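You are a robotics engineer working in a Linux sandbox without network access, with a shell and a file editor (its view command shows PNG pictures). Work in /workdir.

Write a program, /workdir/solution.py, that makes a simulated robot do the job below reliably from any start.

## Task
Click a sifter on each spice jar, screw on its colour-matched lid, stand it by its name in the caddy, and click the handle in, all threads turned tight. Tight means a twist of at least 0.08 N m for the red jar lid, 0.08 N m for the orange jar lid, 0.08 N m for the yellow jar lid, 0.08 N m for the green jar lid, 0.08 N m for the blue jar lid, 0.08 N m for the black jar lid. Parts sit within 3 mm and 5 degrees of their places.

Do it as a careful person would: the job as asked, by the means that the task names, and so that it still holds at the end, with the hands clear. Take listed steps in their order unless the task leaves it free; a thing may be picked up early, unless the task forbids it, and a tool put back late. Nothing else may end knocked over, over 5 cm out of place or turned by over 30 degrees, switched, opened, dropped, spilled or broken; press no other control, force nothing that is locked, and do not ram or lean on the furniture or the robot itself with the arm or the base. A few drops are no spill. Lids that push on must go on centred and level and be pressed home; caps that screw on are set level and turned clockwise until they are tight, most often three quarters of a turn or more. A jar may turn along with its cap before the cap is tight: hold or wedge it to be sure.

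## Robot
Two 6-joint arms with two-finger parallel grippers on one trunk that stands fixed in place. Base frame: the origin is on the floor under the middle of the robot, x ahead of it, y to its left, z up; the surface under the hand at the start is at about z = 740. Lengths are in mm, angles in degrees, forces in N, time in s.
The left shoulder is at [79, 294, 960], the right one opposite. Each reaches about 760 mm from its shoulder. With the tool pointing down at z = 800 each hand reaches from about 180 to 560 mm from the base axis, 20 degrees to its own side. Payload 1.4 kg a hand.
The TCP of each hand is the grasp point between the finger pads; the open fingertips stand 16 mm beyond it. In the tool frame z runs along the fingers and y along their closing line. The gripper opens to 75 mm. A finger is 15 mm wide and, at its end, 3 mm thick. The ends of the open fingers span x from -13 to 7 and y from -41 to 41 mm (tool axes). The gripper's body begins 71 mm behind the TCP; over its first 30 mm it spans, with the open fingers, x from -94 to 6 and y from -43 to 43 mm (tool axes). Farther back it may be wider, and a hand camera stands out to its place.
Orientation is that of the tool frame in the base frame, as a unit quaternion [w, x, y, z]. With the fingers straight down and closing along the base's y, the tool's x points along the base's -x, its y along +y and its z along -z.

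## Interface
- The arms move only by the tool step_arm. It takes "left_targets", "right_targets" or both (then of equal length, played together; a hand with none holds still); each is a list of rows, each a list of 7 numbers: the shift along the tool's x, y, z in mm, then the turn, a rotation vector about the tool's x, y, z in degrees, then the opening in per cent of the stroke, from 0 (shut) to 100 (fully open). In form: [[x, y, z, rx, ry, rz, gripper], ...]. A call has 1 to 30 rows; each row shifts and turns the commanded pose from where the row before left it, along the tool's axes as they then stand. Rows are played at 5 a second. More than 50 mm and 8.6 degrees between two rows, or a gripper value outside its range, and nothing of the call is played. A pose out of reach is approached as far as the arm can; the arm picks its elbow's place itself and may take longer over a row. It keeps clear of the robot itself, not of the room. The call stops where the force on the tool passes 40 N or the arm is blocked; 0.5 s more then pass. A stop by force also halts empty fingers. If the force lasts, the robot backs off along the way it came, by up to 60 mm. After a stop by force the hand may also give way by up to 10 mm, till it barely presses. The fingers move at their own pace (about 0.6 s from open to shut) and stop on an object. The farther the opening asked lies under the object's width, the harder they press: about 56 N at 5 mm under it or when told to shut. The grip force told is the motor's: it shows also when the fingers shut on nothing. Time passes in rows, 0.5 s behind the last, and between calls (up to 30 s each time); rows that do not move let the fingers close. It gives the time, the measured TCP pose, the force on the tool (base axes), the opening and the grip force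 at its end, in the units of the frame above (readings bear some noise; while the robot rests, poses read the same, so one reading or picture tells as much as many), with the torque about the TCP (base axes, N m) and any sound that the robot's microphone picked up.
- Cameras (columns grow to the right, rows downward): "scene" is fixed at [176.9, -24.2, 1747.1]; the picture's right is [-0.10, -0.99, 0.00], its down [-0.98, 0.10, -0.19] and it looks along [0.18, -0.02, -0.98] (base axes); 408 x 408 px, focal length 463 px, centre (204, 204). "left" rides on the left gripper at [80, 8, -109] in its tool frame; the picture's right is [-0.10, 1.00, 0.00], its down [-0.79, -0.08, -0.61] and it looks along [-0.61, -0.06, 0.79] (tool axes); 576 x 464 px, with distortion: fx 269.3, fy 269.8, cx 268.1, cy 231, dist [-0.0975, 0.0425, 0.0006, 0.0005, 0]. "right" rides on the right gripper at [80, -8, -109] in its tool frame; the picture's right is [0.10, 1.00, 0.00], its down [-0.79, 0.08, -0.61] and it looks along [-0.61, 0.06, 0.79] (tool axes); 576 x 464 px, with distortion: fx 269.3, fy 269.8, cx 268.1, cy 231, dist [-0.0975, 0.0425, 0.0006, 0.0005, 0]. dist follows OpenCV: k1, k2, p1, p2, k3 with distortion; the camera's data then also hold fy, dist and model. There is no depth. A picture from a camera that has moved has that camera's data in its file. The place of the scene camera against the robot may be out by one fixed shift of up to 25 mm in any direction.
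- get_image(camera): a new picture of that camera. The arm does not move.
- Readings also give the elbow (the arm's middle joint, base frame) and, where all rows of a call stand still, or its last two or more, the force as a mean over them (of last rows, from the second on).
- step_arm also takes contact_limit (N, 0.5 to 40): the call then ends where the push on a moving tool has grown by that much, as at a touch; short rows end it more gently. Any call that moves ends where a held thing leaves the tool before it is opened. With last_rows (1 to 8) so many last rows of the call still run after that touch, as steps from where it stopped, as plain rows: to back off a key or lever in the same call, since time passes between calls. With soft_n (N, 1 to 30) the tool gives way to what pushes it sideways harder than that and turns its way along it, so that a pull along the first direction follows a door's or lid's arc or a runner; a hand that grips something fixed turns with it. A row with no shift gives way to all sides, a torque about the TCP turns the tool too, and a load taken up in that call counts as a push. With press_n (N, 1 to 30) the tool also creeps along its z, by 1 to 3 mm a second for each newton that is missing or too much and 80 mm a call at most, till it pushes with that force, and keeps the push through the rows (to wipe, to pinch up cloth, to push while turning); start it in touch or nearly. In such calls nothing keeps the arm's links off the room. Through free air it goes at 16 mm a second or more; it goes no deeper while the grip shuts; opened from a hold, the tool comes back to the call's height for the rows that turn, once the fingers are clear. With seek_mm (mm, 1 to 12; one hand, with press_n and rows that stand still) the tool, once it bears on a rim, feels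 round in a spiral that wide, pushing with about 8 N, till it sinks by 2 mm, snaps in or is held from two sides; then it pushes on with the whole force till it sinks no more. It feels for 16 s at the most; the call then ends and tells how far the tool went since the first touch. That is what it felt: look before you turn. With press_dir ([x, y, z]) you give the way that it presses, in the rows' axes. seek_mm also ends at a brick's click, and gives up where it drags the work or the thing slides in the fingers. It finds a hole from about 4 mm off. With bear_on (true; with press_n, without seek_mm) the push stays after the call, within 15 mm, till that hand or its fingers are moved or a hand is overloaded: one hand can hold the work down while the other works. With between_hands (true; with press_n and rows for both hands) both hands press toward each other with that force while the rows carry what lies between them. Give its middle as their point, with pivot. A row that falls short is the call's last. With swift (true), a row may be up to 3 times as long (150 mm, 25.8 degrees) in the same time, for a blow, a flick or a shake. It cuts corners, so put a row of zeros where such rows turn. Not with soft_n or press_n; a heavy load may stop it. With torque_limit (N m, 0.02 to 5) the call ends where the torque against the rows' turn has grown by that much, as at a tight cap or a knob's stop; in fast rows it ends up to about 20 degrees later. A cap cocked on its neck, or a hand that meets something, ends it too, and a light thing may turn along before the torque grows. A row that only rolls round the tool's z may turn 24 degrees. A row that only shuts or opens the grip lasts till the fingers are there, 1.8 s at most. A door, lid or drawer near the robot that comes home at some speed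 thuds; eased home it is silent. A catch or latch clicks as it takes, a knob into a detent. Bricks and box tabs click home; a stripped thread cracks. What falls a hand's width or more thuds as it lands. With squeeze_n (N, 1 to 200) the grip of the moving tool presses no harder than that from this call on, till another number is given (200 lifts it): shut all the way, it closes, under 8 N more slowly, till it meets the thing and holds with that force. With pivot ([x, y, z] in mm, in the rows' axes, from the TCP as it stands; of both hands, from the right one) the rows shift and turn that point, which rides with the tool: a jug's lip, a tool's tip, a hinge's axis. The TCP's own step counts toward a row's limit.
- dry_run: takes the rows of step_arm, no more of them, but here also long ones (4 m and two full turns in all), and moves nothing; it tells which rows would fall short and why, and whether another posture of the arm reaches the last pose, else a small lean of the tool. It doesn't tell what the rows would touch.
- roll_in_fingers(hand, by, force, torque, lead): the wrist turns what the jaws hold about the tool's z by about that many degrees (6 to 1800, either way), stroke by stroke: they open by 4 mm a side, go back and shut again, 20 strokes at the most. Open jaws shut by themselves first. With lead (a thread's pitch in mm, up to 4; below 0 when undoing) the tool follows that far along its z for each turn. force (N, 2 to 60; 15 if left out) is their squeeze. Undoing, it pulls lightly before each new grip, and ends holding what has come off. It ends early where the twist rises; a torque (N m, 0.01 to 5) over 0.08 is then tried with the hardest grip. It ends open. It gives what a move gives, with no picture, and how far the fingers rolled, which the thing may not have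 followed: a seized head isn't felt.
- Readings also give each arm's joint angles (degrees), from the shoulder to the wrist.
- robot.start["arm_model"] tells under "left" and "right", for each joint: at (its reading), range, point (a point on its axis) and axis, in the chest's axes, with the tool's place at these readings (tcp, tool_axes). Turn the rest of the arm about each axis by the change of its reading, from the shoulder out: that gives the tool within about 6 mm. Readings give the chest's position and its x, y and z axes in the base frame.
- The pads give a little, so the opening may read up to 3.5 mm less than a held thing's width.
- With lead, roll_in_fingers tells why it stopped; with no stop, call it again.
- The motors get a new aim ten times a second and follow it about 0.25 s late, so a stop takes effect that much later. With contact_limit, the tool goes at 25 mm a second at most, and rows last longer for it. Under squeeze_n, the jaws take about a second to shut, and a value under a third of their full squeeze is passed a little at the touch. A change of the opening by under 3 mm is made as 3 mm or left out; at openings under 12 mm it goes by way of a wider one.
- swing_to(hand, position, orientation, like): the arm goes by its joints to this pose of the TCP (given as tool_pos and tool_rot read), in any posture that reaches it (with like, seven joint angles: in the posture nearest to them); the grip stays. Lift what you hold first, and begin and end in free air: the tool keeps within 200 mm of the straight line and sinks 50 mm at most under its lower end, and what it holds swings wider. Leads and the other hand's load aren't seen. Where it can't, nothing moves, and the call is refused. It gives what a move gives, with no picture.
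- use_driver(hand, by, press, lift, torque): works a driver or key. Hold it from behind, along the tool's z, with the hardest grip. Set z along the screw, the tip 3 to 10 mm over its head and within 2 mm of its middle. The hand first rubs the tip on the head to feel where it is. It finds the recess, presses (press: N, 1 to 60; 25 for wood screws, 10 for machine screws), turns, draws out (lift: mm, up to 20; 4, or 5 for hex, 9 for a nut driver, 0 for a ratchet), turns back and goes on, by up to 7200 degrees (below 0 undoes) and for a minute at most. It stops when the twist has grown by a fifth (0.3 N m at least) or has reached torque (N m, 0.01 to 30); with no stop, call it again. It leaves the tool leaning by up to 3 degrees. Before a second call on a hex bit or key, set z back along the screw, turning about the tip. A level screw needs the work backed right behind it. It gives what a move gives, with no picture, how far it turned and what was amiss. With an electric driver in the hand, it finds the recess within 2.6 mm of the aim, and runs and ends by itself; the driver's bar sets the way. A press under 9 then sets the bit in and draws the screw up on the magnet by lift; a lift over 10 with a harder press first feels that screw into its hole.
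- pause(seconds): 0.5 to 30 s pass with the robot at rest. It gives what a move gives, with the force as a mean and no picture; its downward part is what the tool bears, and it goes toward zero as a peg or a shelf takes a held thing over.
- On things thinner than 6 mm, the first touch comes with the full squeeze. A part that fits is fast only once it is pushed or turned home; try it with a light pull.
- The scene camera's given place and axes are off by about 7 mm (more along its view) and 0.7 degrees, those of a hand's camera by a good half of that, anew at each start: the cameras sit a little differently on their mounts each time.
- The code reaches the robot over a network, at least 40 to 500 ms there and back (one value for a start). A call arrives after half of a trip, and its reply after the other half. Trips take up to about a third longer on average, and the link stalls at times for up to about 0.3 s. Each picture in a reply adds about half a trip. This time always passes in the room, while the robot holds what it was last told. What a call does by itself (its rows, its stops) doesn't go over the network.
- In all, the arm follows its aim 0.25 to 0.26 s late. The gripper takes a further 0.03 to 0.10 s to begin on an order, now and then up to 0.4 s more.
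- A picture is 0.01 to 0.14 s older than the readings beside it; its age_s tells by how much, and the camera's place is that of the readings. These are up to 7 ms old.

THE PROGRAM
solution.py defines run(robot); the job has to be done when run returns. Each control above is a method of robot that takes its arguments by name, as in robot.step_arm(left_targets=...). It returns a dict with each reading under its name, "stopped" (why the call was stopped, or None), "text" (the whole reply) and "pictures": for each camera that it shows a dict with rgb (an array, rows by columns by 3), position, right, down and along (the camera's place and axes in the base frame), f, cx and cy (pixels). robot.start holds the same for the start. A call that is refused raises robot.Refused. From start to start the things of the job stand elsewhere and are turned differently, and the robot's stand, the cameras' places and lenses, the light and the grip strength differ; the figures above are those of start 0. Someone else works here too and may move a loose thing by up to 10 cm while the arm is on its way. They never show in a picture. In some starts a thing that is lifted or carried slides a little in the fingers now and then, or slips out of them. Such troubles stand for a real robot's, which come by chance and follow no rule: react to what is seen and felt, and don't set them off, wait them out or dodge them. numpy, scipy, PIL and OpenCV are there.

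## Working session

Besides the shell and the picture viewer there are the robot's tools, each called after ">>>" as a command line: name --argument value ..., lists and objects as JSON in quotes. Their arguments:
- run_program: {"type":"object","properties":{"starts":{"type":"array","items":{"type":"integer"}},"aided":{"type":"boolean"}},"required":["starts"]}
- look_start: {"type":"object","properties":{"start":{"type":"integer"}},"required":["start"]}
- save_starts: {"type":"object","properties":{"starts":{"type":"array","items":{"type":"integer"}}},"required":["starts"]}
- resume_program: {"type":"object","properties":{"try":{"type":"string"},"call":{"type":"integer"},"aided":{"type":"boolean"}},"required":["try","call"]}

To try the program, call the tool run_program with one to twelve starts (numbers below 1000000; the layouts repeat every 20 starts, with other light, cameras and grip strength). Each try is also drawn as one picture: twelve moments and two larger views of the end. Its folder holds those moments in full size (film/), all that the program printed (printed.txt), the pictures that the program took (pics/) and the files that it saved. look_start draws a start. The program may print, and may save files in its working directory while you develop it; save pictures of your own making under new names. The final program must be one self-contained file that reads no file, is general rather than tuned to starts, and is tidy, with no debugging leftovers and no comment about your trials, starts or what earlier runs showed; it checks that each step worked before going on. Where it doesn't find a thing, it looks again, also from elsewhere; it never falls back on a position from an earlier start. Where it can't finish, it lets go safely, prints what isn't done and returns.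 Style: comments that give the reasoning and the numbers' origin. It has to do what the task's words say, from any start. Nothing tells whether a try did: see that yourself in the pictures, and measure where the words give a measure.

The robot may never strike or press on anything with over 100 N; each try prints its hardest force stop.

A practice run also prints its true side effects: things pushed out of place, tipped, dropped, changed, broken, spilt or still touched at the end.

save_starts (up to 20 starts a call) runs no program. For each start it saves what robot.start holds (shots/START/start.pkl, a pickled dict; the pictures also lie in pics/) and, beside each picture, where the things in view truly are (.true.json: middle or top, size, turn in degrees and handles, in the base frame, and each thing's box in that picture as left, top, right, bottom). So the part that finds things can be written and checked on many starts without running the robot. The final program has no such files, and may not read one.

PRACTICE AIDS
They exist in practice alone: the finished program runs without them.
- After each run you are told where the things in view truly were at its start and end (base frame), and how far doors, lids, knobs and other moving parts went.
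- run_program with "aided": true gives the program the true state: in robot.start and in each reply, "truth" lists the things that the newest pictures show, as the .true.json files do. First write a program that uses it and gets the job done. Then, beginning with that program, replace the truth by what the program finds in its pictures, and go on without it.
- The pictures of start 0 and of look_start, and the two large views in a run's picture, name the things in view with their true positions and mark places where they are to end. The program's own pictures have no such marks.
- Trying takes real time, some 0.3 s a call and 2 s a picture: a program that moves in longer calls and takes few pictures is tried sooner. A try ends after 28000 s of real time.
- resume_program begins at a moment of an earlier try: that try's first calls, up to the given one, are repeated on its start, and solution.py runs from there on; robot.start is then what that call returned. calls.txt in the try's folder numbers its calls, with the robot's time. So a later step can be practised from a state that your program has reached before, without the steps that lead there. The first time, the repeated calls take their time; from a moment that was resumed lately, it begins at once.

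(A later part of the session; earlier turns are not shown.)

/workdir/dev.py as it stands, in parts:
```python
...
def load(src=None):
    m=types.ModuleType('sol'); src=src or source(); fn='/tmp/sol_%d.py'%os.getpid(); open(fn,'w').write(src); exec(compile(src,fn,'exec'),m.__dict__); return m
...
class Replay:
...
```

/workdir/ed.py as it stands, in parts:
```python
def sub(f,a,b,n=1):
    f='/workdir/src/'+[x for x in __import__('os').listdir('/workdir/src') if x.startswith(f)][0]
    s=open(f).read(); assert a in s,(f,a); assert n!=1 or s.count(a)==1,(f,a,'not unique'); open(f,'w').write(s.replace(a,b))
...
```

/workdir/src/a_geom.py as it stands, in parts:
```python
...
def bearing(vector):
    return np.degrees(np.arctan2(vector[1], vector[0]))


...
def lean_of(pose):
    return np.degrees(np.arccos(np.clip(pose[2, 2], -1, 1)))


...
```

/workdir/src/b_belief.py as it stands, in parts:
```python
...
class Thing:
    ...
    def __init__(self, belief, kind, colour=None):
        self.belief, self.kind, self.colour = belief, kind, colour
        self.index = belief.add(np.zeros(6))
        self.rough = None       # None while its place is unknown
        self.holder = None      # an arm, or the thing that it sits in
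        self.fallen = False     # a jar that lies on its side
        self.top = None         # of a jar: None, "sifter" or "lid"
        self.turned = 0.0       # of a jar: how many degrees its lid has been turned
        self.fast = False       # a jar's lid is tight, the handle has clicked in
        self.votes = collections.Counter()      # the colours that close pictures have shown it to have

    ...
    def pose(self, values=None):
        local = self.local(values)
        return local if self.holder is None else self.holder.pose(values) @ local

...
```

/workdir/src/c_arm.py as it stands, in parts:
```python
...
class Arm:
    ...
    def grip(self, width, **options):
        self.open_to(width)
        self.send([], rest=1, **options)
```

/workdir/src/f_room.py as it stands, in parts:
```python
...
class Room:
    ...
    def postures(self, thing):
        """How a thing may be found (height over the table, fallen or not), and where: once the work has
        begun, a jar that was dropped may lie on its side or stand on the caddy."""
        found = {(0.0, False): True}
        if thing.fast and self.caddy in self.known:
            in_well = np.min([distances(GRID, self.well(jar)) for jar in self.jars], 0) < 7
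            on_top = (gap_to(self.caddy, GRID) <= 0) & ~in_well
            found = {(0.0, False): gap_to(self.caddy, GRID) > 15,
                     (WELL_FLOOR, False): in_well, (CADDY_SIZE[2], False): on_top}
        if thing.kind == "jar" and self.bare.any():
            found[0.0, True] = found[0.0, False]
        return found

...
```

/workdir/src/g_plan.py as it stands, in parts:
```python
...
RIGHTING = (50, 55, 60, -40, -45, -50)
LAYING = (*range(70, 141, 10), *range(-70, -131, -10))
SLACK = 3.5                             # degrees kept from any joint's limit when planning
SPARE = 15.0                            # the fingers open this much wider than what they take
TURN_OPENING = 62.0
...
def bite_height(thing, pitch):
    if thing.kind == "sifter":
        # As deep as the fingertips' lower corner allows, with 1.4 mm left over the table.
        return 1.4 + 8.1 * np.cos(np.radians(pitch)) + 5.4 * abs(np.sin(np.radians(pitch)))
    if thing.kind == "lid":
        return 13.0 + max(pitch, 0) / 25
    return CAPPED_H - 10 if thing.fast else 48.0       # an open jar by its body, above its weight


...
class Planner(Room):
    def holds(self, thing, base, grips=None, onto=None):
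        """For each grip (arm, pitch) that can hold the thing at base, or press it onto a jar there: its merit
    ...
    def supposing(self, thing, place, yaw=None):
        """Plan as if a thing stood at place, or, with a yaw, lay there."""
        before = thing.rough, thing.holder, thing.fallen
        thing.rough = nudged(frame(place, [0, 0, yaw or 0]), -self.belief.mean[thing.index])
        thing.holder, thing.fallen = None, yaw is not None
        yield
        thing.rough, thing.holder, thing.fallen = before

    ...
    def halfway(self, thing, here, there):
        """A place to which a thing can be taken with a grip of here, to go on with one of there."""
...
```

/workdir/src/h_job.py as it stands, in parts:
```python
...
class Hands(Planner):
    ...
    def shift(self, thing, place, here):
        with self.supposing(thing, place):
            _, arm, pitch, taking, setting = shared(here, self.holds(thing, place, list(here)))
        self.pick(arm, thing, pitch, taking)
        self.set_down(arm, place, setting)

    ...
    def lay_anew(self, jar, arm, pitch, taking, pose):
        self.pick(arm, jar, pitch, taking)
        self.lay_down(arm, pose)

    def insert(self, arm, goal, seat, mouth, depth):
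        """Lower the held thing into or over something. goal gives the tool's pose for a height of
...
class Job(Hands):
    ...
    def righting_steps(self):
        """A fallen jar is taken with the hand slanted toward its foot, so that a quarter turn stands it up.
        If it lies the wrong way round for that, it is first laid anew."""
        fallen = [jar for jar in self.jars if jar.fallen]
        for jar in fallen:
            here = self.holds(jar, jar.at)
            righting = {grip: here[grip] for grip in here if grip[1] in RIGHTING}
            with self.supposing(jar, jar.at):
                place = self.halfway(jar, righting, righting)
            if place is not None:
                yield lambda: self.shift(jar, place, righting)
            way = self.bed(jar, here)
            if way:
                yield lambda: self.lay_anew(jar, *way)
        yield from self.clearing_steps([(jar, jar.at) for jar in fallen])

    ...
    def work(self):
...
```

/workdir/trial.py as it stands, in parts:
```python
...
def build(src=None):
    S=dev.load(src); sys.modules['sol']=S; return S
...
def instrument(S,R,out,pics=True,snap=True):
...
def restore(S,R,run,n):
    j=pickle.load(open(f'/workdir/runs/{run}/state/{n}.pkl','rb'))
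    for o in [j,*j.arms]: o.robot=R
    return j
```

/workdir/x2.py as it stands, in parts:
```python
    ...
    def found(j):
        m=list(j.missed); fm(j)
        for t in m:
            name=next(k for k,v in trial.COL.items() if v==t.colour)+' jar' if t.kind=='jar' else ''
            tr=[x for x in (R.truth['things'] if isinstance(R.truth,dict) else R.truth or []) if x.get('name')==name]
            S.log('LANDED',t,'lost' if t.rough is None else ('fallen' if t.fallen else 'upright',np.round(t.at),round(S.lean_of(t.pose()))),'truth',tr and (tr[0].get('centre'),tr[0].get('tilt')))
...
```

```bash
cd /workdir && cat t42.py x2.py trial.py rv.py ed.py
```

```text
from dev import *
import trial, itertools
S=trial.build(); run,n=sys.argv[1:3]
j=pickle.load(open(f'runs/{run}/state/{n}.pkl','rb'))
for jar in j.jars:
    if jar.fallen:
        print(jar,jar.at,S.bearing(jar.pose()[:3,0]),S.lean_of(jar.pose()))
        here=j.holds(jar,jar.at); print({(a.hand,p):np.round(v,1) for (a,p),v in here.items()})
        hull=S.hand_points(61); ob=j.obstacles(jar)
        for a in j.arms:
            for p in S.RIGHTING+S.LAYING+(120,140,150,-120,-140):
                print(a.hand,p,'%.0f'%S.apart(jar.at,a.chain.foot),[ (round(min(a.slack_at(g),a.slack_at(S.raised(g,35)))),round(ob.clearance(g,hull))) for h in S.headings_from_above(p) for g in [S.grasp(jar,jar.at,h,p)]])
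"""practice: recovery of fallen jars"""
import numpy as np, trial
def resumed(S,R,start):
    R.start=dict(R.start,pictures={c:R.get_image(camera=c)['pictures'][c] for c in ('left','right','scene')})
    j=S.Job(R)
    for a in j.arms: a.aim_is_sure=False
    def stop(j):
        j.overview(); raise trial.Stop
        yield
    S.Job.sifter_steps=stop; j.work()
def drops(S,R,start):
    """the wrapper opens the fingers in mid-lift now and then"""
    rng=np.random.default_rng(start); armed={}; count={True:0,False:0}
    pick,follow=S.Job.pick,S.Arm.follow
    def picked(j,arm,thing,pitch,heading):
        was=thing.fallen; pick(j,arm,thing,pitch,heading)
        if thing.kind=='jar' and not was and count[thing.fast]<4 and rng.random()<.35+abs(pitch)/90:
            count[thing.fast]+=1; armed[arm]=int(rng.integers(3,11))
    def followed(arm,path,rest=0):
        if arm in armed and len(path)>10:
            k=armed.pop(arm); S.log('PRACTICE drop',arm.held,'row',k)
            n=[0]; call=arm.robot
            class Opening:
                Refused=call.Refused
                def swing_to(s,**kw): return call.swing_to(**kw)
                def step_arm(s,**kw):
                    for i,row in enumerate(kw[arm.hand+'_targets']):
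                        if i>=k: row[6]=100*(arm.held_width+6)/75
                    return call.step_arm(**kw)
            arm.robot=Opening()
            try: follow(arm,path[:k+4])
            finally: arm.robot=call
            arm.send([],rest=5)
            raise S.Setback('practice drop')
        return follow(arm,path,rest)
    S.Job.pick=picked; S.Arm.follow=followed
    fm=S.Job.find_missed
    def found(j):
        m=list(j.missed); fm(j)
        for t in m:
            name=next(k for k,v in trial.COL.items() if v==t.colour)+' jar' if t.kind=='jar' else ''
            tr=[x for x in (R.truth['things'] if isinstance(R.truth,dict) else R.truth or []) if x.get('name')==name]
            S.log('LANDED',t,'lost' if t.rough is None else ('fallen' if t.fallen else 'upright',np.round(t.at),round(S.lean_of(t.pose()))),'truth',tr and (tr[0].get('centre'),tr[0].get('tilt')))
    S.Job.find_missed=found
    S.run(R)
"""dev wrapper: logs, annotated pictures, state snapshots"""
import sys; sys.path.insert(0,'/workdir')
import dev, os, pickle, time, traceback, numpy as np, cv2
COL={'paprika':'red','cayenne':'orange','curry':'yellow','thyme':'green','garlic':'blue','pepper':'black'}
def build(src=None):
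    S=dev.load(src); sys.modules['sol']=S; return S
class Stop(BaseException): pass
def instrument(S,R,out,pics=True,snap=True):
    def log(*a): print('[%d|%.0f]'%(R.n,R.clock),*a,file=out,flush=True)
    said=set()
    def pr(*a):
        log('PRINT',*a)
        if a not in said and (len(said)<8 or 'Setback' not in a[0]): print(*a); said.add(a)
    S.print=pr
    S.log=log; depth=[0]
    def fmt(x):
        if isinstance(x,S.Arm): return x.hand[0].upper()
        if isinstance(x,(float,np.floating)): return '%.1f'%x
        if isinstance(x,np.ndarray): return str(np.round(x[:3,3] if x.ndim==2 else x,1))
        if isinstance(x,(tuple,list)): return '('+','.join(map(fmt,x))+')'
        return '' if callable(x) or isinstance(x,dict) else str(x)
    def wrap(cls,name,after=None,before=True):
        if not hasattr(cls,name): return
        f=getattr(cls,name)
        def g(s,*a,**k):
            if before: log(name,*map(fmt,a))
            r=f(s,*a,**k)
            if after: after(s,r,*a)
            return r
        setattr(cls,name,g)
    for n in 'pick set_down shift insert press_home click_sifter put_lid_on turn_lid tighten stand_in_well fit_handle put_back unload comb_table overview lay_anew lay_down lay_aside'.split(): wrap(S.Job,n)
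    wrap(S.Job,'clasp',lambda s,r,a,t,*_:log('  clasped w=%.1f'%a.width,'local',fmt(t.local())),False)
    def settled(a,r,goal,point,*_): log('  settled',fmt(a.miss(goal,point)),'rot',fmt(S.twist(goal,a.pose())[3:]))
    wrap(S.Arm,'settle',settled,False)
    def bore(a,r,poses,forces,point,*_): log('  bear F=%.0f'%forces[-1],'miss',fmt(a.miss(poses[-1],point)),'z=%.1f'%(S.carry(a.pose(),point)[2]-740),'hd=%.0f'%S.attitude(a.pose())[0],'ft',fmt(a.force),'tq=%.3f'%a.twist,'w=%.1f'%a.width,a.reply.get('heard') or '')
    wrap(S.Arm,'bear',bore,False)
    study=S.Room.study
    def st(s,survey):
        before={t:t.at.copy() for t in s.known}; held={a:(a.held,a.held.local()) for a in s.arms if a.held}; ap={a:a.pose() for a in s.arms}
        t0=time.process_time(); r=study(s,survey); R.k=R.pics
        if R.pre: before,held,ap=R.pre; R.pre=None
        a=next((a for a in s.arms if a.mount[0] in survey.camera_index),None)
        sup=[v for t,v in survey.support.items() if survey.visible[t]>.5]
        msg='  pic %d %s n=%d sup=%.2f'%(R.k,a.hand if a else 'scene',len(sup),np.median(sup) if sup else 0)
        if a: msg+=' dhand '+fmt(S.twist(ap[a],a.pose())[:3])
        for a,(h,l) in held.items(): msg+=' held %.2f d%s'%(survey.support.get(h,0),fmt(S.twist(l,h.local())))
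        mv=['%s%s'%(t,fmt(t.at-before[t])) for t in s.known if t in before and t.holder is None and np.linalg.norm(t.at-before[t])>4]
        if mv and R.k>4: msg+=' MOVED '+';'.join(mv)
        new=[str(t) for t in s.known if t not in before]
        if new: msg+=' new %d'%len(new)
        fl=['%s %.2f@%.0f'%(t,survey.support.get(t,-1),S.bearing(t.pose()[:3,0])) for t in s.known if t.fallen]
        if fl: msg+=' FALLEN '+','.join(fl)
        if s.missed: msg+=' MISSED '+','.join(map(str,s.missed))
        log(msg,'cpu %.1f'%(time.process_time()-t0))
        if pics: os.makedirs('ann',exist_ok=True); cv2.imwrite('ann/%03d.jpg'%R.k,dev.draw(S,survey),[cv2.IMWRITE_JPEG_QUALITY,85])
        return r
    S.Room.study=st; R.pre=None
    def pre(s): R.pre={t:t.at.copy() for t in s.known},{a:(a.held,a.held.local()) for a in s.arms if a.held},{a:a.pose() for a in s.arms}
    vo,lfa=S.Room.view_of,S.Room.look_from_above
    def view_of(s,a):
        if R.pre: log('  RETAKE')
        v=vo(s,a); pre(s); return v
    def above(s,*a): pre(s); return lfa(s,*a)
    S.Room.view_of=view_of; S.Room.look_from_above=above
    steer=S.Arm.steer
    def steered(a,goal,point,mm=2.0,rest=0):
        steer(a,goal,point,mm,rest)
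        if mm==1.5: log('  sank',fmt(a.miss(goal,point)),'z=%.1f'%(S.carry(a.pose(),point)[2]-740))
    S.Arm.steer=steered
    sc=S.Room.sort_colours
    def sort(s):
        b=[t.colour for t in s.jars+s.all_lids]; sc(s)
        if b!=[t.colour for t in s.jars+s.all_lids]: log('RECOLOURED',[(c,str(t),dict(t.votes)) for c,t in zip(b,s.jars+s.all_lids) if c!=t.colour])
    S.Room.sort_colours=sort
    ns=S.Job.next_step
    def nx(s):
        if snap:
            os.makedirs('state',exist_ok=True); rs=[(o,o.robot) for o in [s,*s.arms]]
            for o,_ in rs: o.robot=None
            pickle.dump(s,open('state/%d.pkl'%R.n,'wb'))
            for o,r in rs: o.robot=r
        t0=time.process_time(); r=ns(s); log('--- next (plan %.1fs)'%(time.process_time()-t0)); return r
    S.Job.next_step=nx
    return log
def run(robot,mode=None):
    open('src.py','w').write(dev.source())
    S=build(); R=dev.Recorder(robot); log=instrument(S,R,open('log.txt','w'))
    try:
        if mode: mode(S,R,int(os.getcwd().split('start')[-1].split('_')[0]))
        else: S.run(R)
    except Stop: log('STOP')
    except Exception: log(traceback.format_exc()); print(traceback.format_exc()[-400:])
    log('END')
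def restore(S,R,run,n):
    j=pickle.load(open(f'/workdir/runs/{run}/state/{n}.pkl','rb'))
    for o in [j,*j.arms]: o.robot=R
    return j
"""replay a run with its own source; returns the job and all surveys"""
from dev import *
import trial, copy
def replay(run,mode=None,src=None,stop=10**9,log=os.devnull,on=None):
    S=trial.build(src or open(f'/workdir/runs/{run}/src.py').read()); R=Replay(run,stop); out=[]
    trial.instrument(S,R,open(log,'w'),pics=False,snap=False)
    st=S.Room.study
    def study(s,sv):
        r=st(s,sv); out.append((sv,{t:t.pose() for t in s.known}))
        if on: on(S,s,sv,R)
        return r
    S.Room.study=study; j=S.Job(R)
    try: (mode or (lambda j:j.work()))(j)
    except End: pass
    return S,j,out
def handle_mode(j):
    S=sys.modules['sol']; j.get_bearings(); t=j.caddy.pose()@S.frame(S.UP*S.HANDLE_FLOOR)
    o=[(mm,a,g,tt) for a in j.arms for mm,g,tt in j.handle_grasps(a,t)]
    try: j.fit_handle(*max(o,key=lambda o:o[0])[1:])
    except Exception: pass
def state_at(run,n,mode=None):
    S,j,out=replay(run,mode,stop=n+1)
    for o in [j,*j.arms]: o.robot=None
    os.makedirs(f'/workdir/runs/{run}/state',exist_ok=True); pickle.dump(j,open(f'/workdir/runs/{run}/state/{n}.pkl','wb'))
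def sub(f,a,b,n=1):
    f='/workdir/src/'+[x for x in __import__('os').listdir('/workdir/src') if x.startswith(f)][0]
    s=open(f).read(); assert a in s,(f,a); assert n!=1 or s.count(a)==1,(f,a,'not unique'); open(f,'w').write(s.replace(a,b))
def between(f,a,b,new):
    """replace from the start of a up to (not including) b; b=None: to the end"""
    f='/workdir/src/'+[x for x in __import__('os').listdir('/workdir/src') if x.startswith(f)][0]
    s=open(f).read(); assert s.count(a)==1,(f,a); i=s.index(a); j=len(s) if b is None else s.index(b,i+1); open(f,'w').write(s[:i]+new+s[j:])
```

```bash
cd /workdir && export OMP_NUM_THREADS=1 && python - <<'E'
from ed import *
sub('b_','''        self.fallen = False     # a jar that lies on its side
''','''        self.fallen = False     # a jar that lies on its side
        self.bite = 0.0         # of a fallen jar: how far from its foot it is taken to be laid anew
''')
sub('g_','''LAYING = (*range(70, 141, 10), *range(-70, -131, -10))
''','''LAYING = (*range(70, 141, 10), *range(-70, -131, -10))
LAYING_BITES = (45, 18, 66)             # by its middle, or by an end where the middle can't be got at
''')
sub('g_','''    return CAPPED_H - 10 if thing.fast else 48.0 ''','''    if thing.fallen and pitch in LAYING:
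        return thing.bite
    return CAPPED_H - 10 if thing.fast else 48.0 ''')
sub('h_','''            here = self.holds(jar, jar.at)
            righting = {grip: here[grip] for grip in here if grip[1] in RIGHTING}
            with self.supposing(jar, jar.at):
                place = self.halfway(jar, righting, righting)
            if place is not None:
                yield lambda: self.shift(jar, place, righting)
            way = self.bed(jar, here)
            if way:
                yield lambda: self.lay_anew(jar, *way)
''','''            righting = self.holds(jar, jar.at, itertools.product(self.arms, RIGHTING))
            with self.supposing(jar, jar.at):
                place = self.halfway(jar, righting, righting)
            if place is not None:
                yield lambda: self.shift(jar, place, righting)
            for bite in LAYING_BITES:
                jar.bite = bite
                way = self.bed(jar, self.holds(jar, jar.at))
                if way:
                    yield lambda: self.lay_anew(jar, *way)
''')
sub('f_','''            found[0.0, True] = found[0.0, False]
''','''            found.update({(floor, True): where for (floor, _), where in found.items() if floor != WELL_FLOOR})
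''')
E
cat > t56.py <<'E'
from dev import *
import trial, itertools
S=trial.build(); run,n=sys.argv[1:3]
j=pickle.load(open(f'runs/{run}/state/{n}.pkl','rb'))
for t in j.things: t.bite=0.
for jar in j.jars:
    print(jar,None if jar.rough is None else np.round(jar.at),jar.fallen,jar.holder)
    if jar.fallen:
        print(jar,jar.at,S.bearing(jar.pose()[:3,0]),S.lean_of(jar.pose()))
        for jar.bite in S.LAYING_BITES:
            here=j.holds(jar,jar.at); print(jar.bite,{(a.hand,p):np.round(v,1) for (a,p),v in here.items()})
            w=j.bed(jar,here); print('  bed',w and (w[0].hand,w[1],w[2],np.round(w[3][:3,3])))
E
python t56.py 032_start216 748; grep -n "FALLEN" src/*.py | head -30; ls runs/032_start214/state | sort -n | tr '\n' ' '
```

```text
green jar [479. 136. 748.] False caddy
blue jar [477.  70. 748.] False caddy
black jar [475.   5. 748.] False caddy
red jar [ 381. -305.  740.] False None
orange jar [ 218. -146.  740.] True None
orange jar [ 218.08 -146.13  740.  ] 167.60111922108217 0.0013851116436614107
45 {('left', -90): array([  0.6, 180. ]), ('left', -100): array([  1.3, 188. ]), ('left', -110): array([  1.2, 196. ]), ('right', -90): array([  0.6, 180. ]), ('right', -100): array([  1.3, 172. ]), ('right', -110): array([  1.2, 164. ]), ('right', -120): array([  1.1, 172. ]), ('right', -130): array([  0.7, 180. ])}
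  bed ('right', -100, np.int64(172), array([ 381., -123.,  770.]))
18 {('left', -90): array([  0.4, 180. ]), ('left', -100): array([  1.3, 196. ]), ('left', -110): array([  0.8, 196. ]), ('right', -90): array([  0.6, 180. ]), ('right', -100): array([  1.4, 172. ]), ('right', -110): array([  1.3, 164. ]), ('right', -120): array([  1.1, 172. ]), ('right', -130): array([  0.7, 180. ])}
  bed ('right', -100, np.int64(172), array([ 403., -180.,  770.]))
66 {}
  bed None
yellow jar [404.   6. 748.] False caddy
src/d_measure.py:12:FALLEN_SIZE = np.array([84.0, 46.0, 46.0])
src/d_measure.py:13:FALLEN = frame([-40, 0, 22.5], [0, 90, 0])      # a fallen jar's foot and axis, from the table under its middle
src/d_measure.py:104:        return [(carry(FALLEN, points), out @ FALLEN[:3, :3].T, way @ FALLEN[:3, :3].T, inside)
src/d_measure.py:105:                for points, out, way, inside in jar_outlines(thing, carry(inverse(FALLEN), eye))]
src/d_measure.py:144:        return FALLEN_SIZE[2]
src/d_measure.py:180:        return behind_box(eye, points, FALLEN_SIZE)
src/e_find.py:43:        paint, z, across = thing.colour + " lid", FALLEN_SIZE[2] - 4, (-13, -4, 4, 13)
src/f_room.py:14:        return (*FALLEN_SIZE[:2] / 2, 0)
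src/f_room.py:30:    radius, angle = FALLEN[2, 3], np.radians(abs(tilt))
src/g_plan.py:46:    return shifted(frame(turn=thing.pose()[:3, :3]) @ FALLEN @ grip if thing.fallen else grip, base)
src/h_job.py:83:        local = inverse(arm.pose()) @ thing.pose() @ (FALLEN if thing.fallen else np.eye(4))
0.pkl 24.pkl 37.pkl 49.pkl 61.pkl 72.pkl 87.pkl 98.pkl 113.pkl 126.pkl 146.pkl 222.pkl 246.pkl 257.pkl 272.pkl 293.pkl 311.pkl 332.pkl 349.pkl 397.pkl 414.pkl 429.pkl 445.pkl 465.pkl 509.pkl 549.pkl 595.pkl 641.pkl 686.pkl 700.pkl 704.pkl 708.pkl 719.pkl 731.pkl 742.pkl 756.pkl 774.pkl 796.pkl 810.pkl 834.pkl 854.pkl 881.pkl 901.pkl 921.pkl 940.pkl 960.pkl 978.pkl 980.pkl 
```

```bash
cd /workdir && export OMP_NUM_THREADS=1 && awk -F'[][|]' '$2>=921 && $2<=945' runs/032_start214/log.txt | cut -c1-220; cat dev.py; cat sh.py
```

```text
[921|2143]   pic 191 left n=5 sup=0.74 dhand [-0.2 -0.2  0.4] MISSED green jar cpu 0.4
[921|2143] PRINT The green jar can't be found.
[921|2143] LANDED green jar lost truth ([523.0, 53.0, 792.0], 89)
[921|2143] --- next (plan 0.0s)
[921|2143] comb_table
[921|2143] overview
[923|2151]   pic 192 scene n=8 sup=0.76 cpu 0.4
[925|2157]   pic 193 left n=0 sup=0.00 dhand [ 0.1 -0.2  0.1] cpu 2.0
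[929|2173]   pic 194 right n=0 sup=0.00 dhand [0. 0. 0.] cpu 0.4
[931|2177]   pic 195 right n=0 sup=0.00 dhand [0. 0. 0.] cpu 2.5
[933|2183]   pic 196 right n=1 sup=0.99 dhand [-0.  -0.6 -0.1] cpu 0.4
[935|2187]   pic 197 right n=3 sup=0.96 dhand [0.  0.3 0.1] cpu 0.4
[938|2200]   pic 198 left n=4 sup=0.97 dhand [-0.2 -0.9  0.4] cpu 0.4
[940|2204]   pic 199 left n=2 sup=0.93 dhand [-0.  0. -0.] cpu 0.4
[940|2204] --- next (plan 0.0s)
[940|2204] comb_table
[940|2204] overview
[942|2209]   pic 200 scene n=8 sup=0.76 cpu 0.4
[945|2219]   pic 201 left n=0 sup=0.00 dhand [0. 0. 0.] cpu 0.6
"""development helpers: build, record, replay, draw"""
import glob, pickle, json, os, sys, time, types
import numpy as np, cv2
np.set_printoptions(precision=2,suppress=True,linewidth=200)
def source(): return ''.join(open(f).read() for f in sorted(glob.glob('/workdir/src/*.py')))
def load(src=None):
    m=types.ModuleType('sol'); src=src or source(); fn='/tmp/sol_%d.py'%os.getpid(); open(fn,'w').write(src); exec(compile(src,fn,'exec'),m.__dict__); return m
def strip(r):
    r=dict(r); r['pictures']={c:{k:v for k,v in p.items() if k!='rgb'} for c,p in r.get('pictures',{}).items()}; return r
class Recorder:
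    def __init__(s,robot):
        s._r=robot; s.Refused=robot.Refused; s.start=robot.start; s.n=0; s.k=0; s.pics=0; s.pre=None; s.clock=0; s.f=open('calls.pkl','wb'); pickle.dump(('start',{},strip(robot.start)),s.f); s.truth=robot.start.get('truth')
    def __getattr__(s,name):
        def call(**kw):
            s.n+=1; s.pics+=name=='get_image'
            try: r=getattr(s._r,name)(**kw)
            except s.Refused as e:
                pickle.dump((name,kw,{'refused':str(e)}),s.f); s.f.flush(); raise
            pickle.dump((name,kw,strip(r)),s.f); s.f.flush(); s.truth=r.get('truth') or s.truth; s.clock=r.get('clock',s.clock); return r
        return call
def calls(run):
    out=[]; f=open(f'/workdir/runs/{run}/calls.pkl','rb')
    while True:
        try: out.append(pickle.load(f))
        except EOFError: return out
def pic_files(run):
    fs=sorted(glob.glob(f'/workdir/runs/{run}/pics/*.png'),key=lambda f:int(os.path.basename(f).split('_')[0])); return [f for f in fs if not os.path.basename(f).startswith('000_')]
def with_rgb(run,k,r):
    r=dict(r); r['pictures']={c:dict(p,rgb=cv2.imread(f'/workdir/runs/{run}/pics/000_{c}.png' if k<0 else pic_files(run)[k])[:,:,::-1].copy()) for c,p in r['pictures'].items()}; return r
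class End(BaseException): pass
class Replay:
    class Refused(Exception): pass
    def __init__(s,run,stop=10**9):
        s.run=run; s.c=calls(run); s.n=0; s.stop=stop; s.kk=-1; s.k=0; s.pre=None; s.clock=0; s.start=with_rgb(run,-1,s.c[0][2]); s.truth=s.start.get('truth')
    def __getattr__(s,name):
        def call(**kw):
            s.n+=1
            if s.n>=min(len(s.c),s.stop) or s.c[s.n][0]!=name: raise End(s.n)
            r=s.c[s.n][2]
            if 'refused' in r: raise s.Refused(r['refused'])
            s.truth=r.get('truth') or s.truth
            s.kk+=name=='get_image'; s.pics=s.kk+1; s.clock=r.get('clock',s.clock)
            return with_rgb(s.run,s.kk,r)
        return call
def draw(S,survey,k=2):
    v=survey.view; im=(v.rgb if hasattr(v,'rgb') else v.smooth.clip(0,255).astype(np.uint8))[:,:,::-1].copy(); cs,_=cv2.findContours(v.hidden,cv2.RETR_LIST,cv2.CHAIN_APPROX_SIMPLE); cv2.drawContours(im,cs,-1,(255,0,255),1)
    im=cv2.resize(im,None,fx=k,fy=k,interpolation=cv2.INTER_CUBIC)
    for t in [S.Trace(v,th,survey.things) for th in survey.things if th.rough is not None]:
        if len(t)<12: continue
        o,ok=t.edges(v,2); px=v.project(t.points())
        for p,g in zip(px,ok&(abs(o)<.9)): cv2.circle(im,tuple(int(x) for x in ((p+.5)*k-.5)*16),int(8*k),(0,255,0) if g else (0,0,255),-1,cv2.LINE_AA,4)
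        cv2.putText(im,'%.2f'%survey.support.get(t.thing,0),tuple(int(x) for x in px.mean(0)*k),0,.2*k,(255,0,0),1,cv2.LINE_AA)
    return im
def sheet(ims,cols,path='/workdir/v/a.png'):
    h=max(i.shape[0] for i in ims); w=max(i.shape[1] for i in ims)
    ims=[np.pad(i,((0,h-i.shape[0]),(0,w-i.shape[1]),(0,0))) for i in ims]
    while len(ims)%cols: ims.append(np.zeros_like(ims[0]))
    cv2.imwrite(path,np.vstack([np.hstack(ims[i:i+cols]) for i in range(0,len(ims),cols)]))
"""sh.py run:pic[:x0,y0,x1,y1] ... -> v/a.png (annotated pictures; coordinates in the 2x image)"""
from dev import *
ims=[]; cols=2; sc=1
for a in sys.argv[1:]:
    if a[0]=='c': cols=int(a[1:]); continue
    if a[0]=='s': sc=float(a[1:]); continue
    p=a.split(':'); run=p[0] if '_' in p[0] else glob.glob(f'runs/{p[0]}_*')[0][5:]
    for k in p[1].split(','):
        raw=k[0]=='r'; k=int(k.lstrip('r'))
        im=cv2.resize(cv2.imread(pic_files(run)[k-1]),None,fx=2,fy=2,interpolation=cv2.INTER_CUBIC) if raw else cv2.imread(f'runs/{run}/ann/{k:03d}.jpg')
        if len(p)>2: x0,y0,x1,y1=map(int,p[2].split(',')); im=im[y0:y1,x0:x1]
        im=cv2.resize(im,None,fx=sc,fy=sc,interpolation=cv2.INTER_AREA if sc<1 else cv2.INTER_CUBIC)
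        ims.append(cv2.putText(im.copy(),f'{run} {k}',(5,16),0,.5,(0,0,255),1))
sheet(ims,cols)
```

```bash
cd /workdir && export OMP_NUM_THREADS=1 && awk -F'[][|]' '$2>=901 && $2<=921' runs/032_start214/log.txt | cut -c1-200; python sh.py c3 s0.5 032_start214:r187,r188,r189,r190,r191,r192
```

```text
[901|2088]   pic 186 right n=3 sup=0.90 dhand [ 0.2 -0.8 -0.6] cpu 0.0
[901|2088] --- next (plan 0.2s)
[901|2088] stand_in_well green jar L 20 -39.0 -45.6
[901|2088] pick L green jar 20 -39.0
[904|2100]   pic 187 left n=2 sup=0.93 dhand [-0.3 -0.3 -0.1] cpu 0.0
[907|2107]   settled [-0.3 -0.3  0.2] rot [ 0.3  0.2 -0. ]
[909|2110]   clasped w=44.8 local [24.  -0.  77.8]
[909|2110] insert L  caddy 30.0 8.0
[911|2116] PRINT Setback: the left arm stopped in row 17 (left hand): the held thing left the tool.
[913|2119] overview
[915|2125]   pic 188 scene n=8 sup=0.76 MISSED green jar cpu 0.4
[917|2130]   pic 189 left n=5 sup=0.90 dhand [-0.  -0.3  0.2] MISSED green jar cpu 0.4
[919|2135]   pic 190 left n=5 sup=0.64 dhand [ 0.1 -0.2 -0.1] MISSED green jar cpu 0.4
[921|2143]   pic 191 left n=5 sup=0.74 dhand [-0.2 -0.2  0.4] MISSED green jar cpu 0.4
[921|2143] PRINT The green jar can't be found.
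[921|2143] LANDED green jar lost truth ([523.0, 53.0, 792.0], 89)
[921|2143] --- next (plan 0.0s)
[921|2143] comb_table
[921|2143] overview
```

View /workdir/v/a.png

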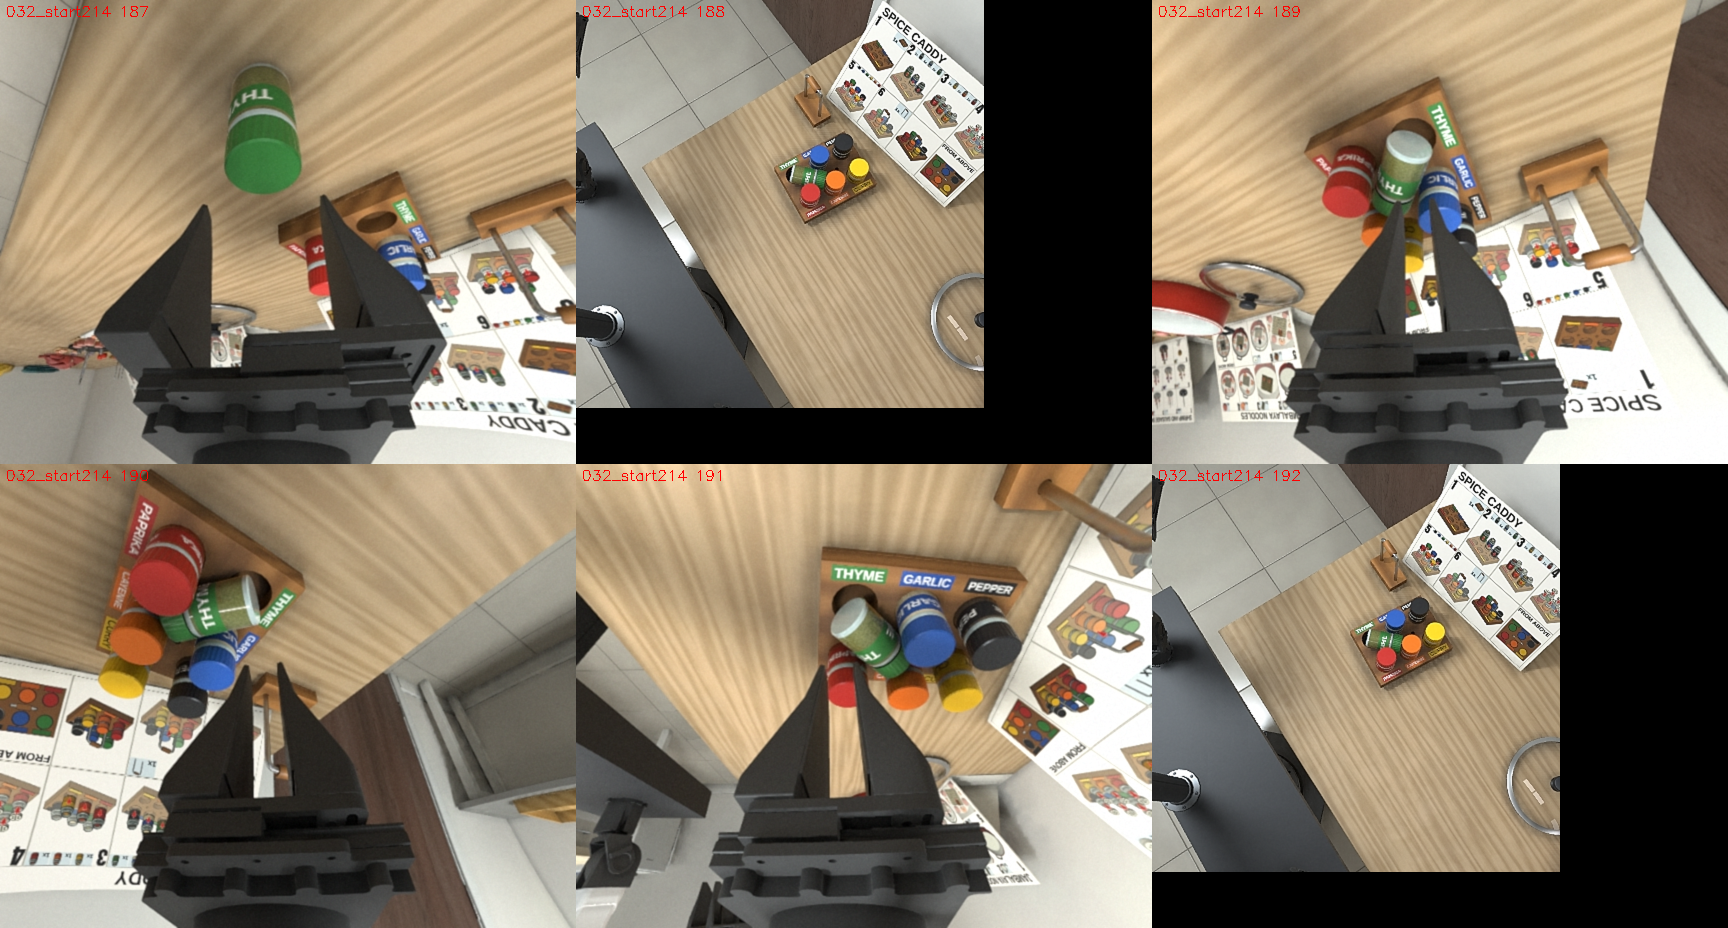

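```bash
cd /workdir && export OMP_NUM_THREADS=1 && cat > t57.py <<'E'
from dev import *
import trial, itertools
S=trial.build(); run,n,pic=sys.argv[1],int(sys.argv[2]),int(sys.argv[3])
R=Replay(run); R.n=n; R.kk=pic-1; R.pics=pic
j=trial.restore(S,R,run,n)
for t in j.things: t.bite=0.
trial.instrument(S,R,sys.stdout,pics=False,snap=False)
cf=S.Room.confirm
def confirm(s,sv,t,pose,fallen,least=0.):
    r=cf(s,sv,t,pose,fallen,least); print('     confirm',t,np.round(pose[:3,3]),round(S.bearing(pose[:3,0])),fallen,r,sv.support.get(t)); return r
S.Room.confirm=confirm
try: j.work()
except End as e: print('end',e)
for jar in j.jars:
    if jar.fallen:
        print(jar,jar.at,S.bearing(jar.pose()[:3,0]),S.lean_of(jar.pose()))
        for jar.bite in S.LAYING_BITES:
            here=j.holds(jar,jar.at); print(jar.bite,{(a.hand,p):np.round(v,1) for (a,p),v in here.items()})
for o in [j,*j.arms]: o.robot=None
pickle.dump(j,open('/tmp/j.pkl','wb'))
E
python t57.py 032_start214 901 186 2>&1 | cut -c1-200
```

```text
[901|0] --- next (plan 0.2s)
[901|0] stand_in_well green jar L 20 -39.0 -45.6
[901|0] pick L green jar 20 -39.0
[904|2100]   pic 187 left n=2 sup=0.94 dhand [-0.3 -0.3 -0.1] cpu 0.0
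[907|2107]   settled [-0.3 -0.3  0.2] rot [ 0.3  0.2 -0. ]
[909|2110]   clasped w=44.8 local [24.  -0.  77.8]
[909|2110] insert L  caddy 30.0 8.0
[911|2116] PRINT Setback: the left arm stopped in row 17 (left hand): the held thing left the tool.
Setback: the left arm stopped in row 17 (left hand): the held thing left the tool.
[913|2119] overview
     confirm green jar [503.  97. 740.] 0 False False 0.2375
     confirm green jar [531.  51. 770.] -40 True True 0.7966101694915254
[915|2125]   pic 188 scene n=8 sup=0.77 MOVED green jar[ 30.5 -41.7  30. ] FALLEN green jar 0.80@-46 cpu 0.8
[915|2125] --- next (plan 0.7s)
[915|2125] lay_anew green jar L 140 0 [398.4  48.9 766.9]
[915|2125] pick L green jar 140 0
[916|2130] PRINT Setback: the left arm didn't get to where it was sent.
Setback: the left arm didn't get to where it was sent.
[916|2130] --- next (plan 0.7s)
[916|2130] lay_anew green jar L 140 0 [398.4  48.9 766.9]
[916|2130] pick L green jar 140 0
end 917
green jar [533.3   54.79 770.  ] -46.21917052970923 0.00045836911755873356
45 {}
18 {('left', 130): array([-1.5,  0. ]), ('left', 140): array([-0.2,  0. ])}
66 {}
```

```bash
cd /workdir && export OMP_NUM_THREADS=1 && cat > t58.py <<'E'
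"""t58.py run state pic stop: replay with the present source, pickle the job at call stop"""
from dev import *
import trial
S=trial.build(); run,n,pic,stop=sys.argv[1],*map(int,sys.argv[2:5])
R=Replay(run,stop+1); R.n=n; R.kk=pic-1; R.pics=pic
j=trial.restore(S,R,run,n)
for t in j.things: t.bite=0.
ns=S.Job.next_step
def nx(s):
    if R.n>=stop: raise End
    return ns(s)
S.Job.next_step=nx
try: j.work()
except End as e: print('end',R.n)
for o in [j,*j.arms]: o.robot=None
pickle.dump(j,open(f'runs/{run}/state/{stop}.pkl','wb'))
E
python t58.py 032_start214 901 186 915; sed -n 912,919p runs/032_start214/calls.txt | cut -c1-150
cat >> x2.py <<'E'
def going_on(run,n):
    def mode(S,R,start):
        j=trial.restore(S,R,run,n)
        for t in j.things: t.bite=0.
        j.work()
    return mode
E
cat > solution.py <<'E'
import sys; sys.path.insert(0,'/workdir'); import trial, x2
def run(robot): trial.run(robot, x2.going_on('032_start214',915))
E
```

```text
Setback: the left arm stopped in row 17 (left hand): the held thing left the tool.
end 915
912 2117.3 s step_arm
913 2119.4 s step_arm
914 2124.6 s step_arm
915 2125.1 s get_image
916 2130.5 s step_arm
917 2130.9 s get_image
918 2135.4 s step_arm
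919 2135.8 s get_image
```

>>> resume_program --try "032_start214" --call 915

```text
start 214: the program ran to its end; ended at 2391 s after 104 calls; force stops 0; side effects: none; picture: runs/039_start214/film.png
truly, at the start (base frame, mm): spice caddy middle [568.0, 38.0, 755.0], turned -5.0 degrees; paprika jar middle [659.0, -173.0, 780.0], turned -100.0 degrees; cayenne jar middle [373.0, -254.0, 780.0], turned 124.0 degrees; curry jar middle [472.0, -126.0, 780.0], turned 32.0 degrees; thyme jar middle [576.0, -129.0, 780.0], turned 93.0 degrees; garlic jar middle [502.0, -211.0, 780.0], turned -146.0 degrees; pepper jar middle [586.0, -292.0, 780.0], turned 90.0 degrees; sifter middle [311.0, -168.0, 745.0], turned -107.0 degrees; red jar lid middle [424.0, 284.0, 751.0], turned -89.0 degrees; sifter middle [280.0, -53.0, 745.0], turned -61.0 degrees; orange jar lid middle [558.0, 251.0, 751.0], turned -79.0 degrees; sifter middle [257.0, 159.0, 745.0], turned -92.0 degrees; yellow jar lid middle [344.0, 192.0, 751.0], turned -61.0 degrees; sifter middle [392.0, -130.0, 745.0], turned -33.0 degrees; green jar lid middle [432.0, 195.0, 751.0], turned -94.0 degrees; sifter middle [350.0, 3.0, 745.0], turned -71.0 degrees
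truly, at the end (base frame, mm): spice caddy middle [568.0, 38.0, 755.0], turned -5.0 degrees; paprika jar middle [498.0, 8.0, 788.0], turned -155.0 degrees; cayenne jar middle [565.0, 1.0, 788.0], turned -108.0 degrees; curry jar middle [630.0, -5.0, 788.0], turned 98.0 degrees; thyme jar middle [504.0, 80.0, 788.0], turned 170.0 degrees; garlic jar middle [571.0, 74.0, 788.0], turned -153.0 degrees; pepper jar middle [637.0, 68.0, 788.0], turned 102.0 degrees; red jar lid middle [498.0, 8.0, 821.0], turned 138.0 degrees; orange jar lid middle [565.0, 1.0, 821.0], turned 177.0 degrees; yellow jar lid middle [630.0, -5.0, 821.0], turned 98.0 degrees; green jar lid middle [504.0, 80.0, 821.0], turned -109.0 degrees; blue jar lid middle [571.0, 74.0, 821.0], turned 4.0 degrees; black jar lid middle [637.0, 68.0, 821.0], turned -145.0 degrees; caddy handle middle [567.0, 38.0, 820.0], turned 174.0 degrees
Setback: the left arm stopped in row 5 (left hand): the held thing left the tool.
Setback: the green jar isn't to be seen in its place.
The job is done.
```

```bash
cd /workdir && grep -v "settled\|sank\|bear" runs/039_start214/log.txt | cut -c1-170 | head -70
```

```text
[0|0] --- next (plan 0.9s)
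[0|0] lay_anew green jar L 140 0 [398.4  48.9 766.9]
[0|0] pick L green jar 140 0
[2|2132]   pic 1 left n=4 sup=0.84 dhand [-0.1  0.3 -0.3] FALLEN green jar 0.68@-47 cpu 0.0
[4|2134]   pic 2 left n=4 sup=0.82 dhand [ 0.2  0.  -0.2] FALLEN green jar 0.62@-47 cpu 0.0
[8|2143]   clasped w=43.6 local [10.6 -0.  -6. ]
[8|2143] lay_down L [398.4  48.9 766.9]
[10|2146] PRINT Setback: the left arm stopped in row 5 (left hand): the held thing left the tool.
[12|2150] overview
[14|2155]   pic 3 scene n=8 sup=0.76 cpu 0.0
[14|2155] --- next (plan 0.2s)
[14|2155] stand_in_well green jar L 20 -6.0 -5.6
[14|2155] pick L green jar 20 -6.0
[16|2162]   pic 4 left n=5 sup=0.94 dhand [ 0.1 -0.4  0.3] MISSED green jar cpu 1.8
[16|2162] PRINT Setback: the green jar isn't to be seen in its place.
[16|2162] overview
[18|2170]   pic 5 scene n=8 sup=0.76 cpu 0.0
[18|2170] --- next (plan 0.2s)
[18|2170] stand_in_well green jar L 20 -86.0 34.4
[18|2170] pick L green jar 20 -86.0
[21|2179]   pic 6 left n=5 sup=0.89 dhand [0.1 0.2 0.3] MISSED green jar cpu 2.0
[21|2179] PRINT Setback: the green jar isn't to be seen in its place.
[21|2179] overview
[24|2191]   pic 7 scene n=8 sup=0.77 MOVED green jar[12.7 -9.9 30. ] FALLEN green jar 0.86@-47 cpu 1.0
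[24|2191] --- next (plan 1.0s)
[24|2191] lay_anew green jar L 120 0 [399.  166.4 768.7]
[24|2191] pick L green jar 120 0
[26|2199]   pic 8 left n=5 sup=0.75 dhand [0.2 0.3 0.2] FALLEN green jar 0.52@-48 cpu 0.0
[29|2206]   clasped w=43.7 local [15.1  0.  -1. ]
[29|2206] lay_down L [399.  166.4 768.7]
[33|2220] overview
[36|2229]   pic 9 scene n=9 sup=0.78 MOVED green jar[-25.3 -39.   -0. ] FALLEN green jar 0.97@-118 cpu 1.0
[36|2229] --- next (plan 0.1s)
[36|2229] shift green jar [372. 120. 740.] 
[36|2229] pick R green jar -40 180
[39|2238]   pic 10 right n=5 sup=0.85 dhand [ 0.6 -0.4  0.1] FALLEN green jar 0.84@-119 cpu 0.0
[41|2242]   pic 11 right n=4 sup=0.83 dhand [ 0.6 -0.3 -0.1] FALLEN green jar 0.73@-118 cpu 0.0
[46|2252]   clasped w=44.8 local [-46.7  -0.   64.8]
[46|2252] set_down R [372. 120. 740.] 163.4
[49|2262]   pic 12 right n=1 sup=0.94 dhand [ 0.6 -0.5 -0.1] held 0.94 d[-0.3 -0.2 -0.5 -0.   0.2 -0. ] cpu 0.0
[51|2266]   pic 13 right n=1 sup=0.94 dhand [ 0.7 -0.4  0.1] held 0.94 d[-5.4 -0.1 -2.9 -0.1 -4.6 -0.1] cpu 0.0
[55|2274]   pic 14 right n=2 sup=0.76 dhand [ 0.1 -0.8 -0.3] MOVED green jar[ 5.  -0.3 -0. ] cpu 0.0
[55|2274] --- next (plan 0.2s)
[55|2274] stand_in_well green jar L 20 -29.5 34.4
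[55|2274] pick L green jar 20 -29.5
[59|2291]   pic 15 left n=5 sup=0.92 dhand [-0.3 -0.3  0. ] cpu 0.0
[63|2299]   clasped w=44.8 local [23.1  0.  78. ]
[63|2299] insert L  caddy 30.0 8.0
[65|2305]   pic 16 left n=4 sup=0.88 dhand [-0.2 -0.8  0.1] held 0.92 d[ 0.1  0.1 -0.3 -0.1  0.2  0. ] cpu 0.0
[67|2308]   pic 17 left n=3 sup=0.81 dhand [1.  1.  0.1] held 0.90 d[ 0. -0.  0.  0.  0. -0.] cpu 0.0
[69|2311]   pic 18 left n=3 sup=0.81 dhand [ 0.2  0.1 -0. ] held 0.90 d[ 0.  -0.  -0.1  0.  -0.  -0. ] cpu 0.0
[79|2330]   pic 19 left n=5 sup=0.85 dhand [-0.6 -0.7 -0.9] cpu 0.0
[79|2330] --- next (plan 0.4s)
[79|2330] fit_handle L [ -3.6   5.1 140.6] [0. 0. 7.]
[81|2336]   pic 20 left n=2 sup=0.88 dhand [-0.3 -1.3 -0.3] cpu 0.0
[86|2346]   clasped w=16.9 local [29.3 95.2 99.8]
[87|2349] insert L  caddy 30.0 9.0
[89|2355]   pic 21 left n=6 sup=0.90 dhand [ 1.   2.1 -0.2] held 0.86 d[-0.7  0.   0.3 -0.  -0.1  0.1] cpu 0.0
[91|2359]   pic 22 left n=5 sup=0.82 dhand [-0.5 -0.8 -0.8] held 0.78 d[-0.1 -0.4  0.4  0.2 -0.  -0.1] cpu 0.0
[93|2363]   pic 23 left n=4 sup=0.85 dhand [ 0.1 -0.5  0.6] held 0.77 d[-0.2 -0.1  0.2  0.1 -0.1 -0. ] cpu 0.0
[97|2374] press_home L [573.7  45.8 887.9] (20,26,32)
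[102|2384]   pic 24 left n=5 sup=0.90 dhand [-0.5 -0.9 -0.5] cpu 0.0
[102|2384] --- next (plan 0.0s)
[102|2384] overview
[104|2390]   pic 25 scene n=8 sup=0.77 cpu 0.0
[104|2390] --- next (plan 0.0s)
[104|2390] PRINT The job is done.
[104|2390] END
```

View /workdir/runs/039_start214/film.png

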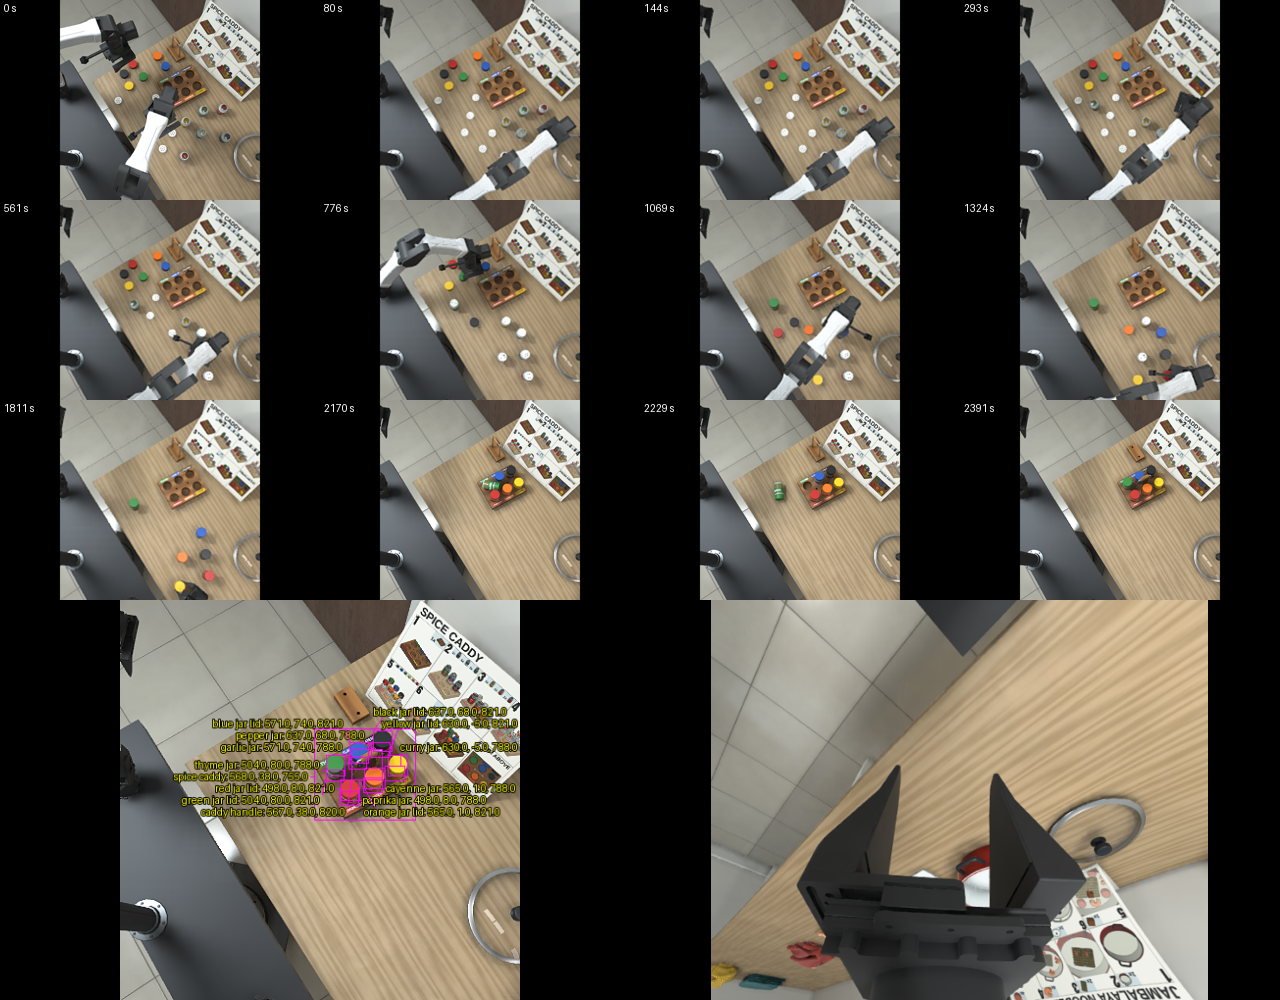

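```bash
cd /workdir && cat > solution.py <<'E'
import sys; sys.path.insert(0,'/workdir'); import trial, x2
def run(robot): trial.run(robot, x2.drops)
E
cp -r src src_bak_1605
```

```text
(no output)
```

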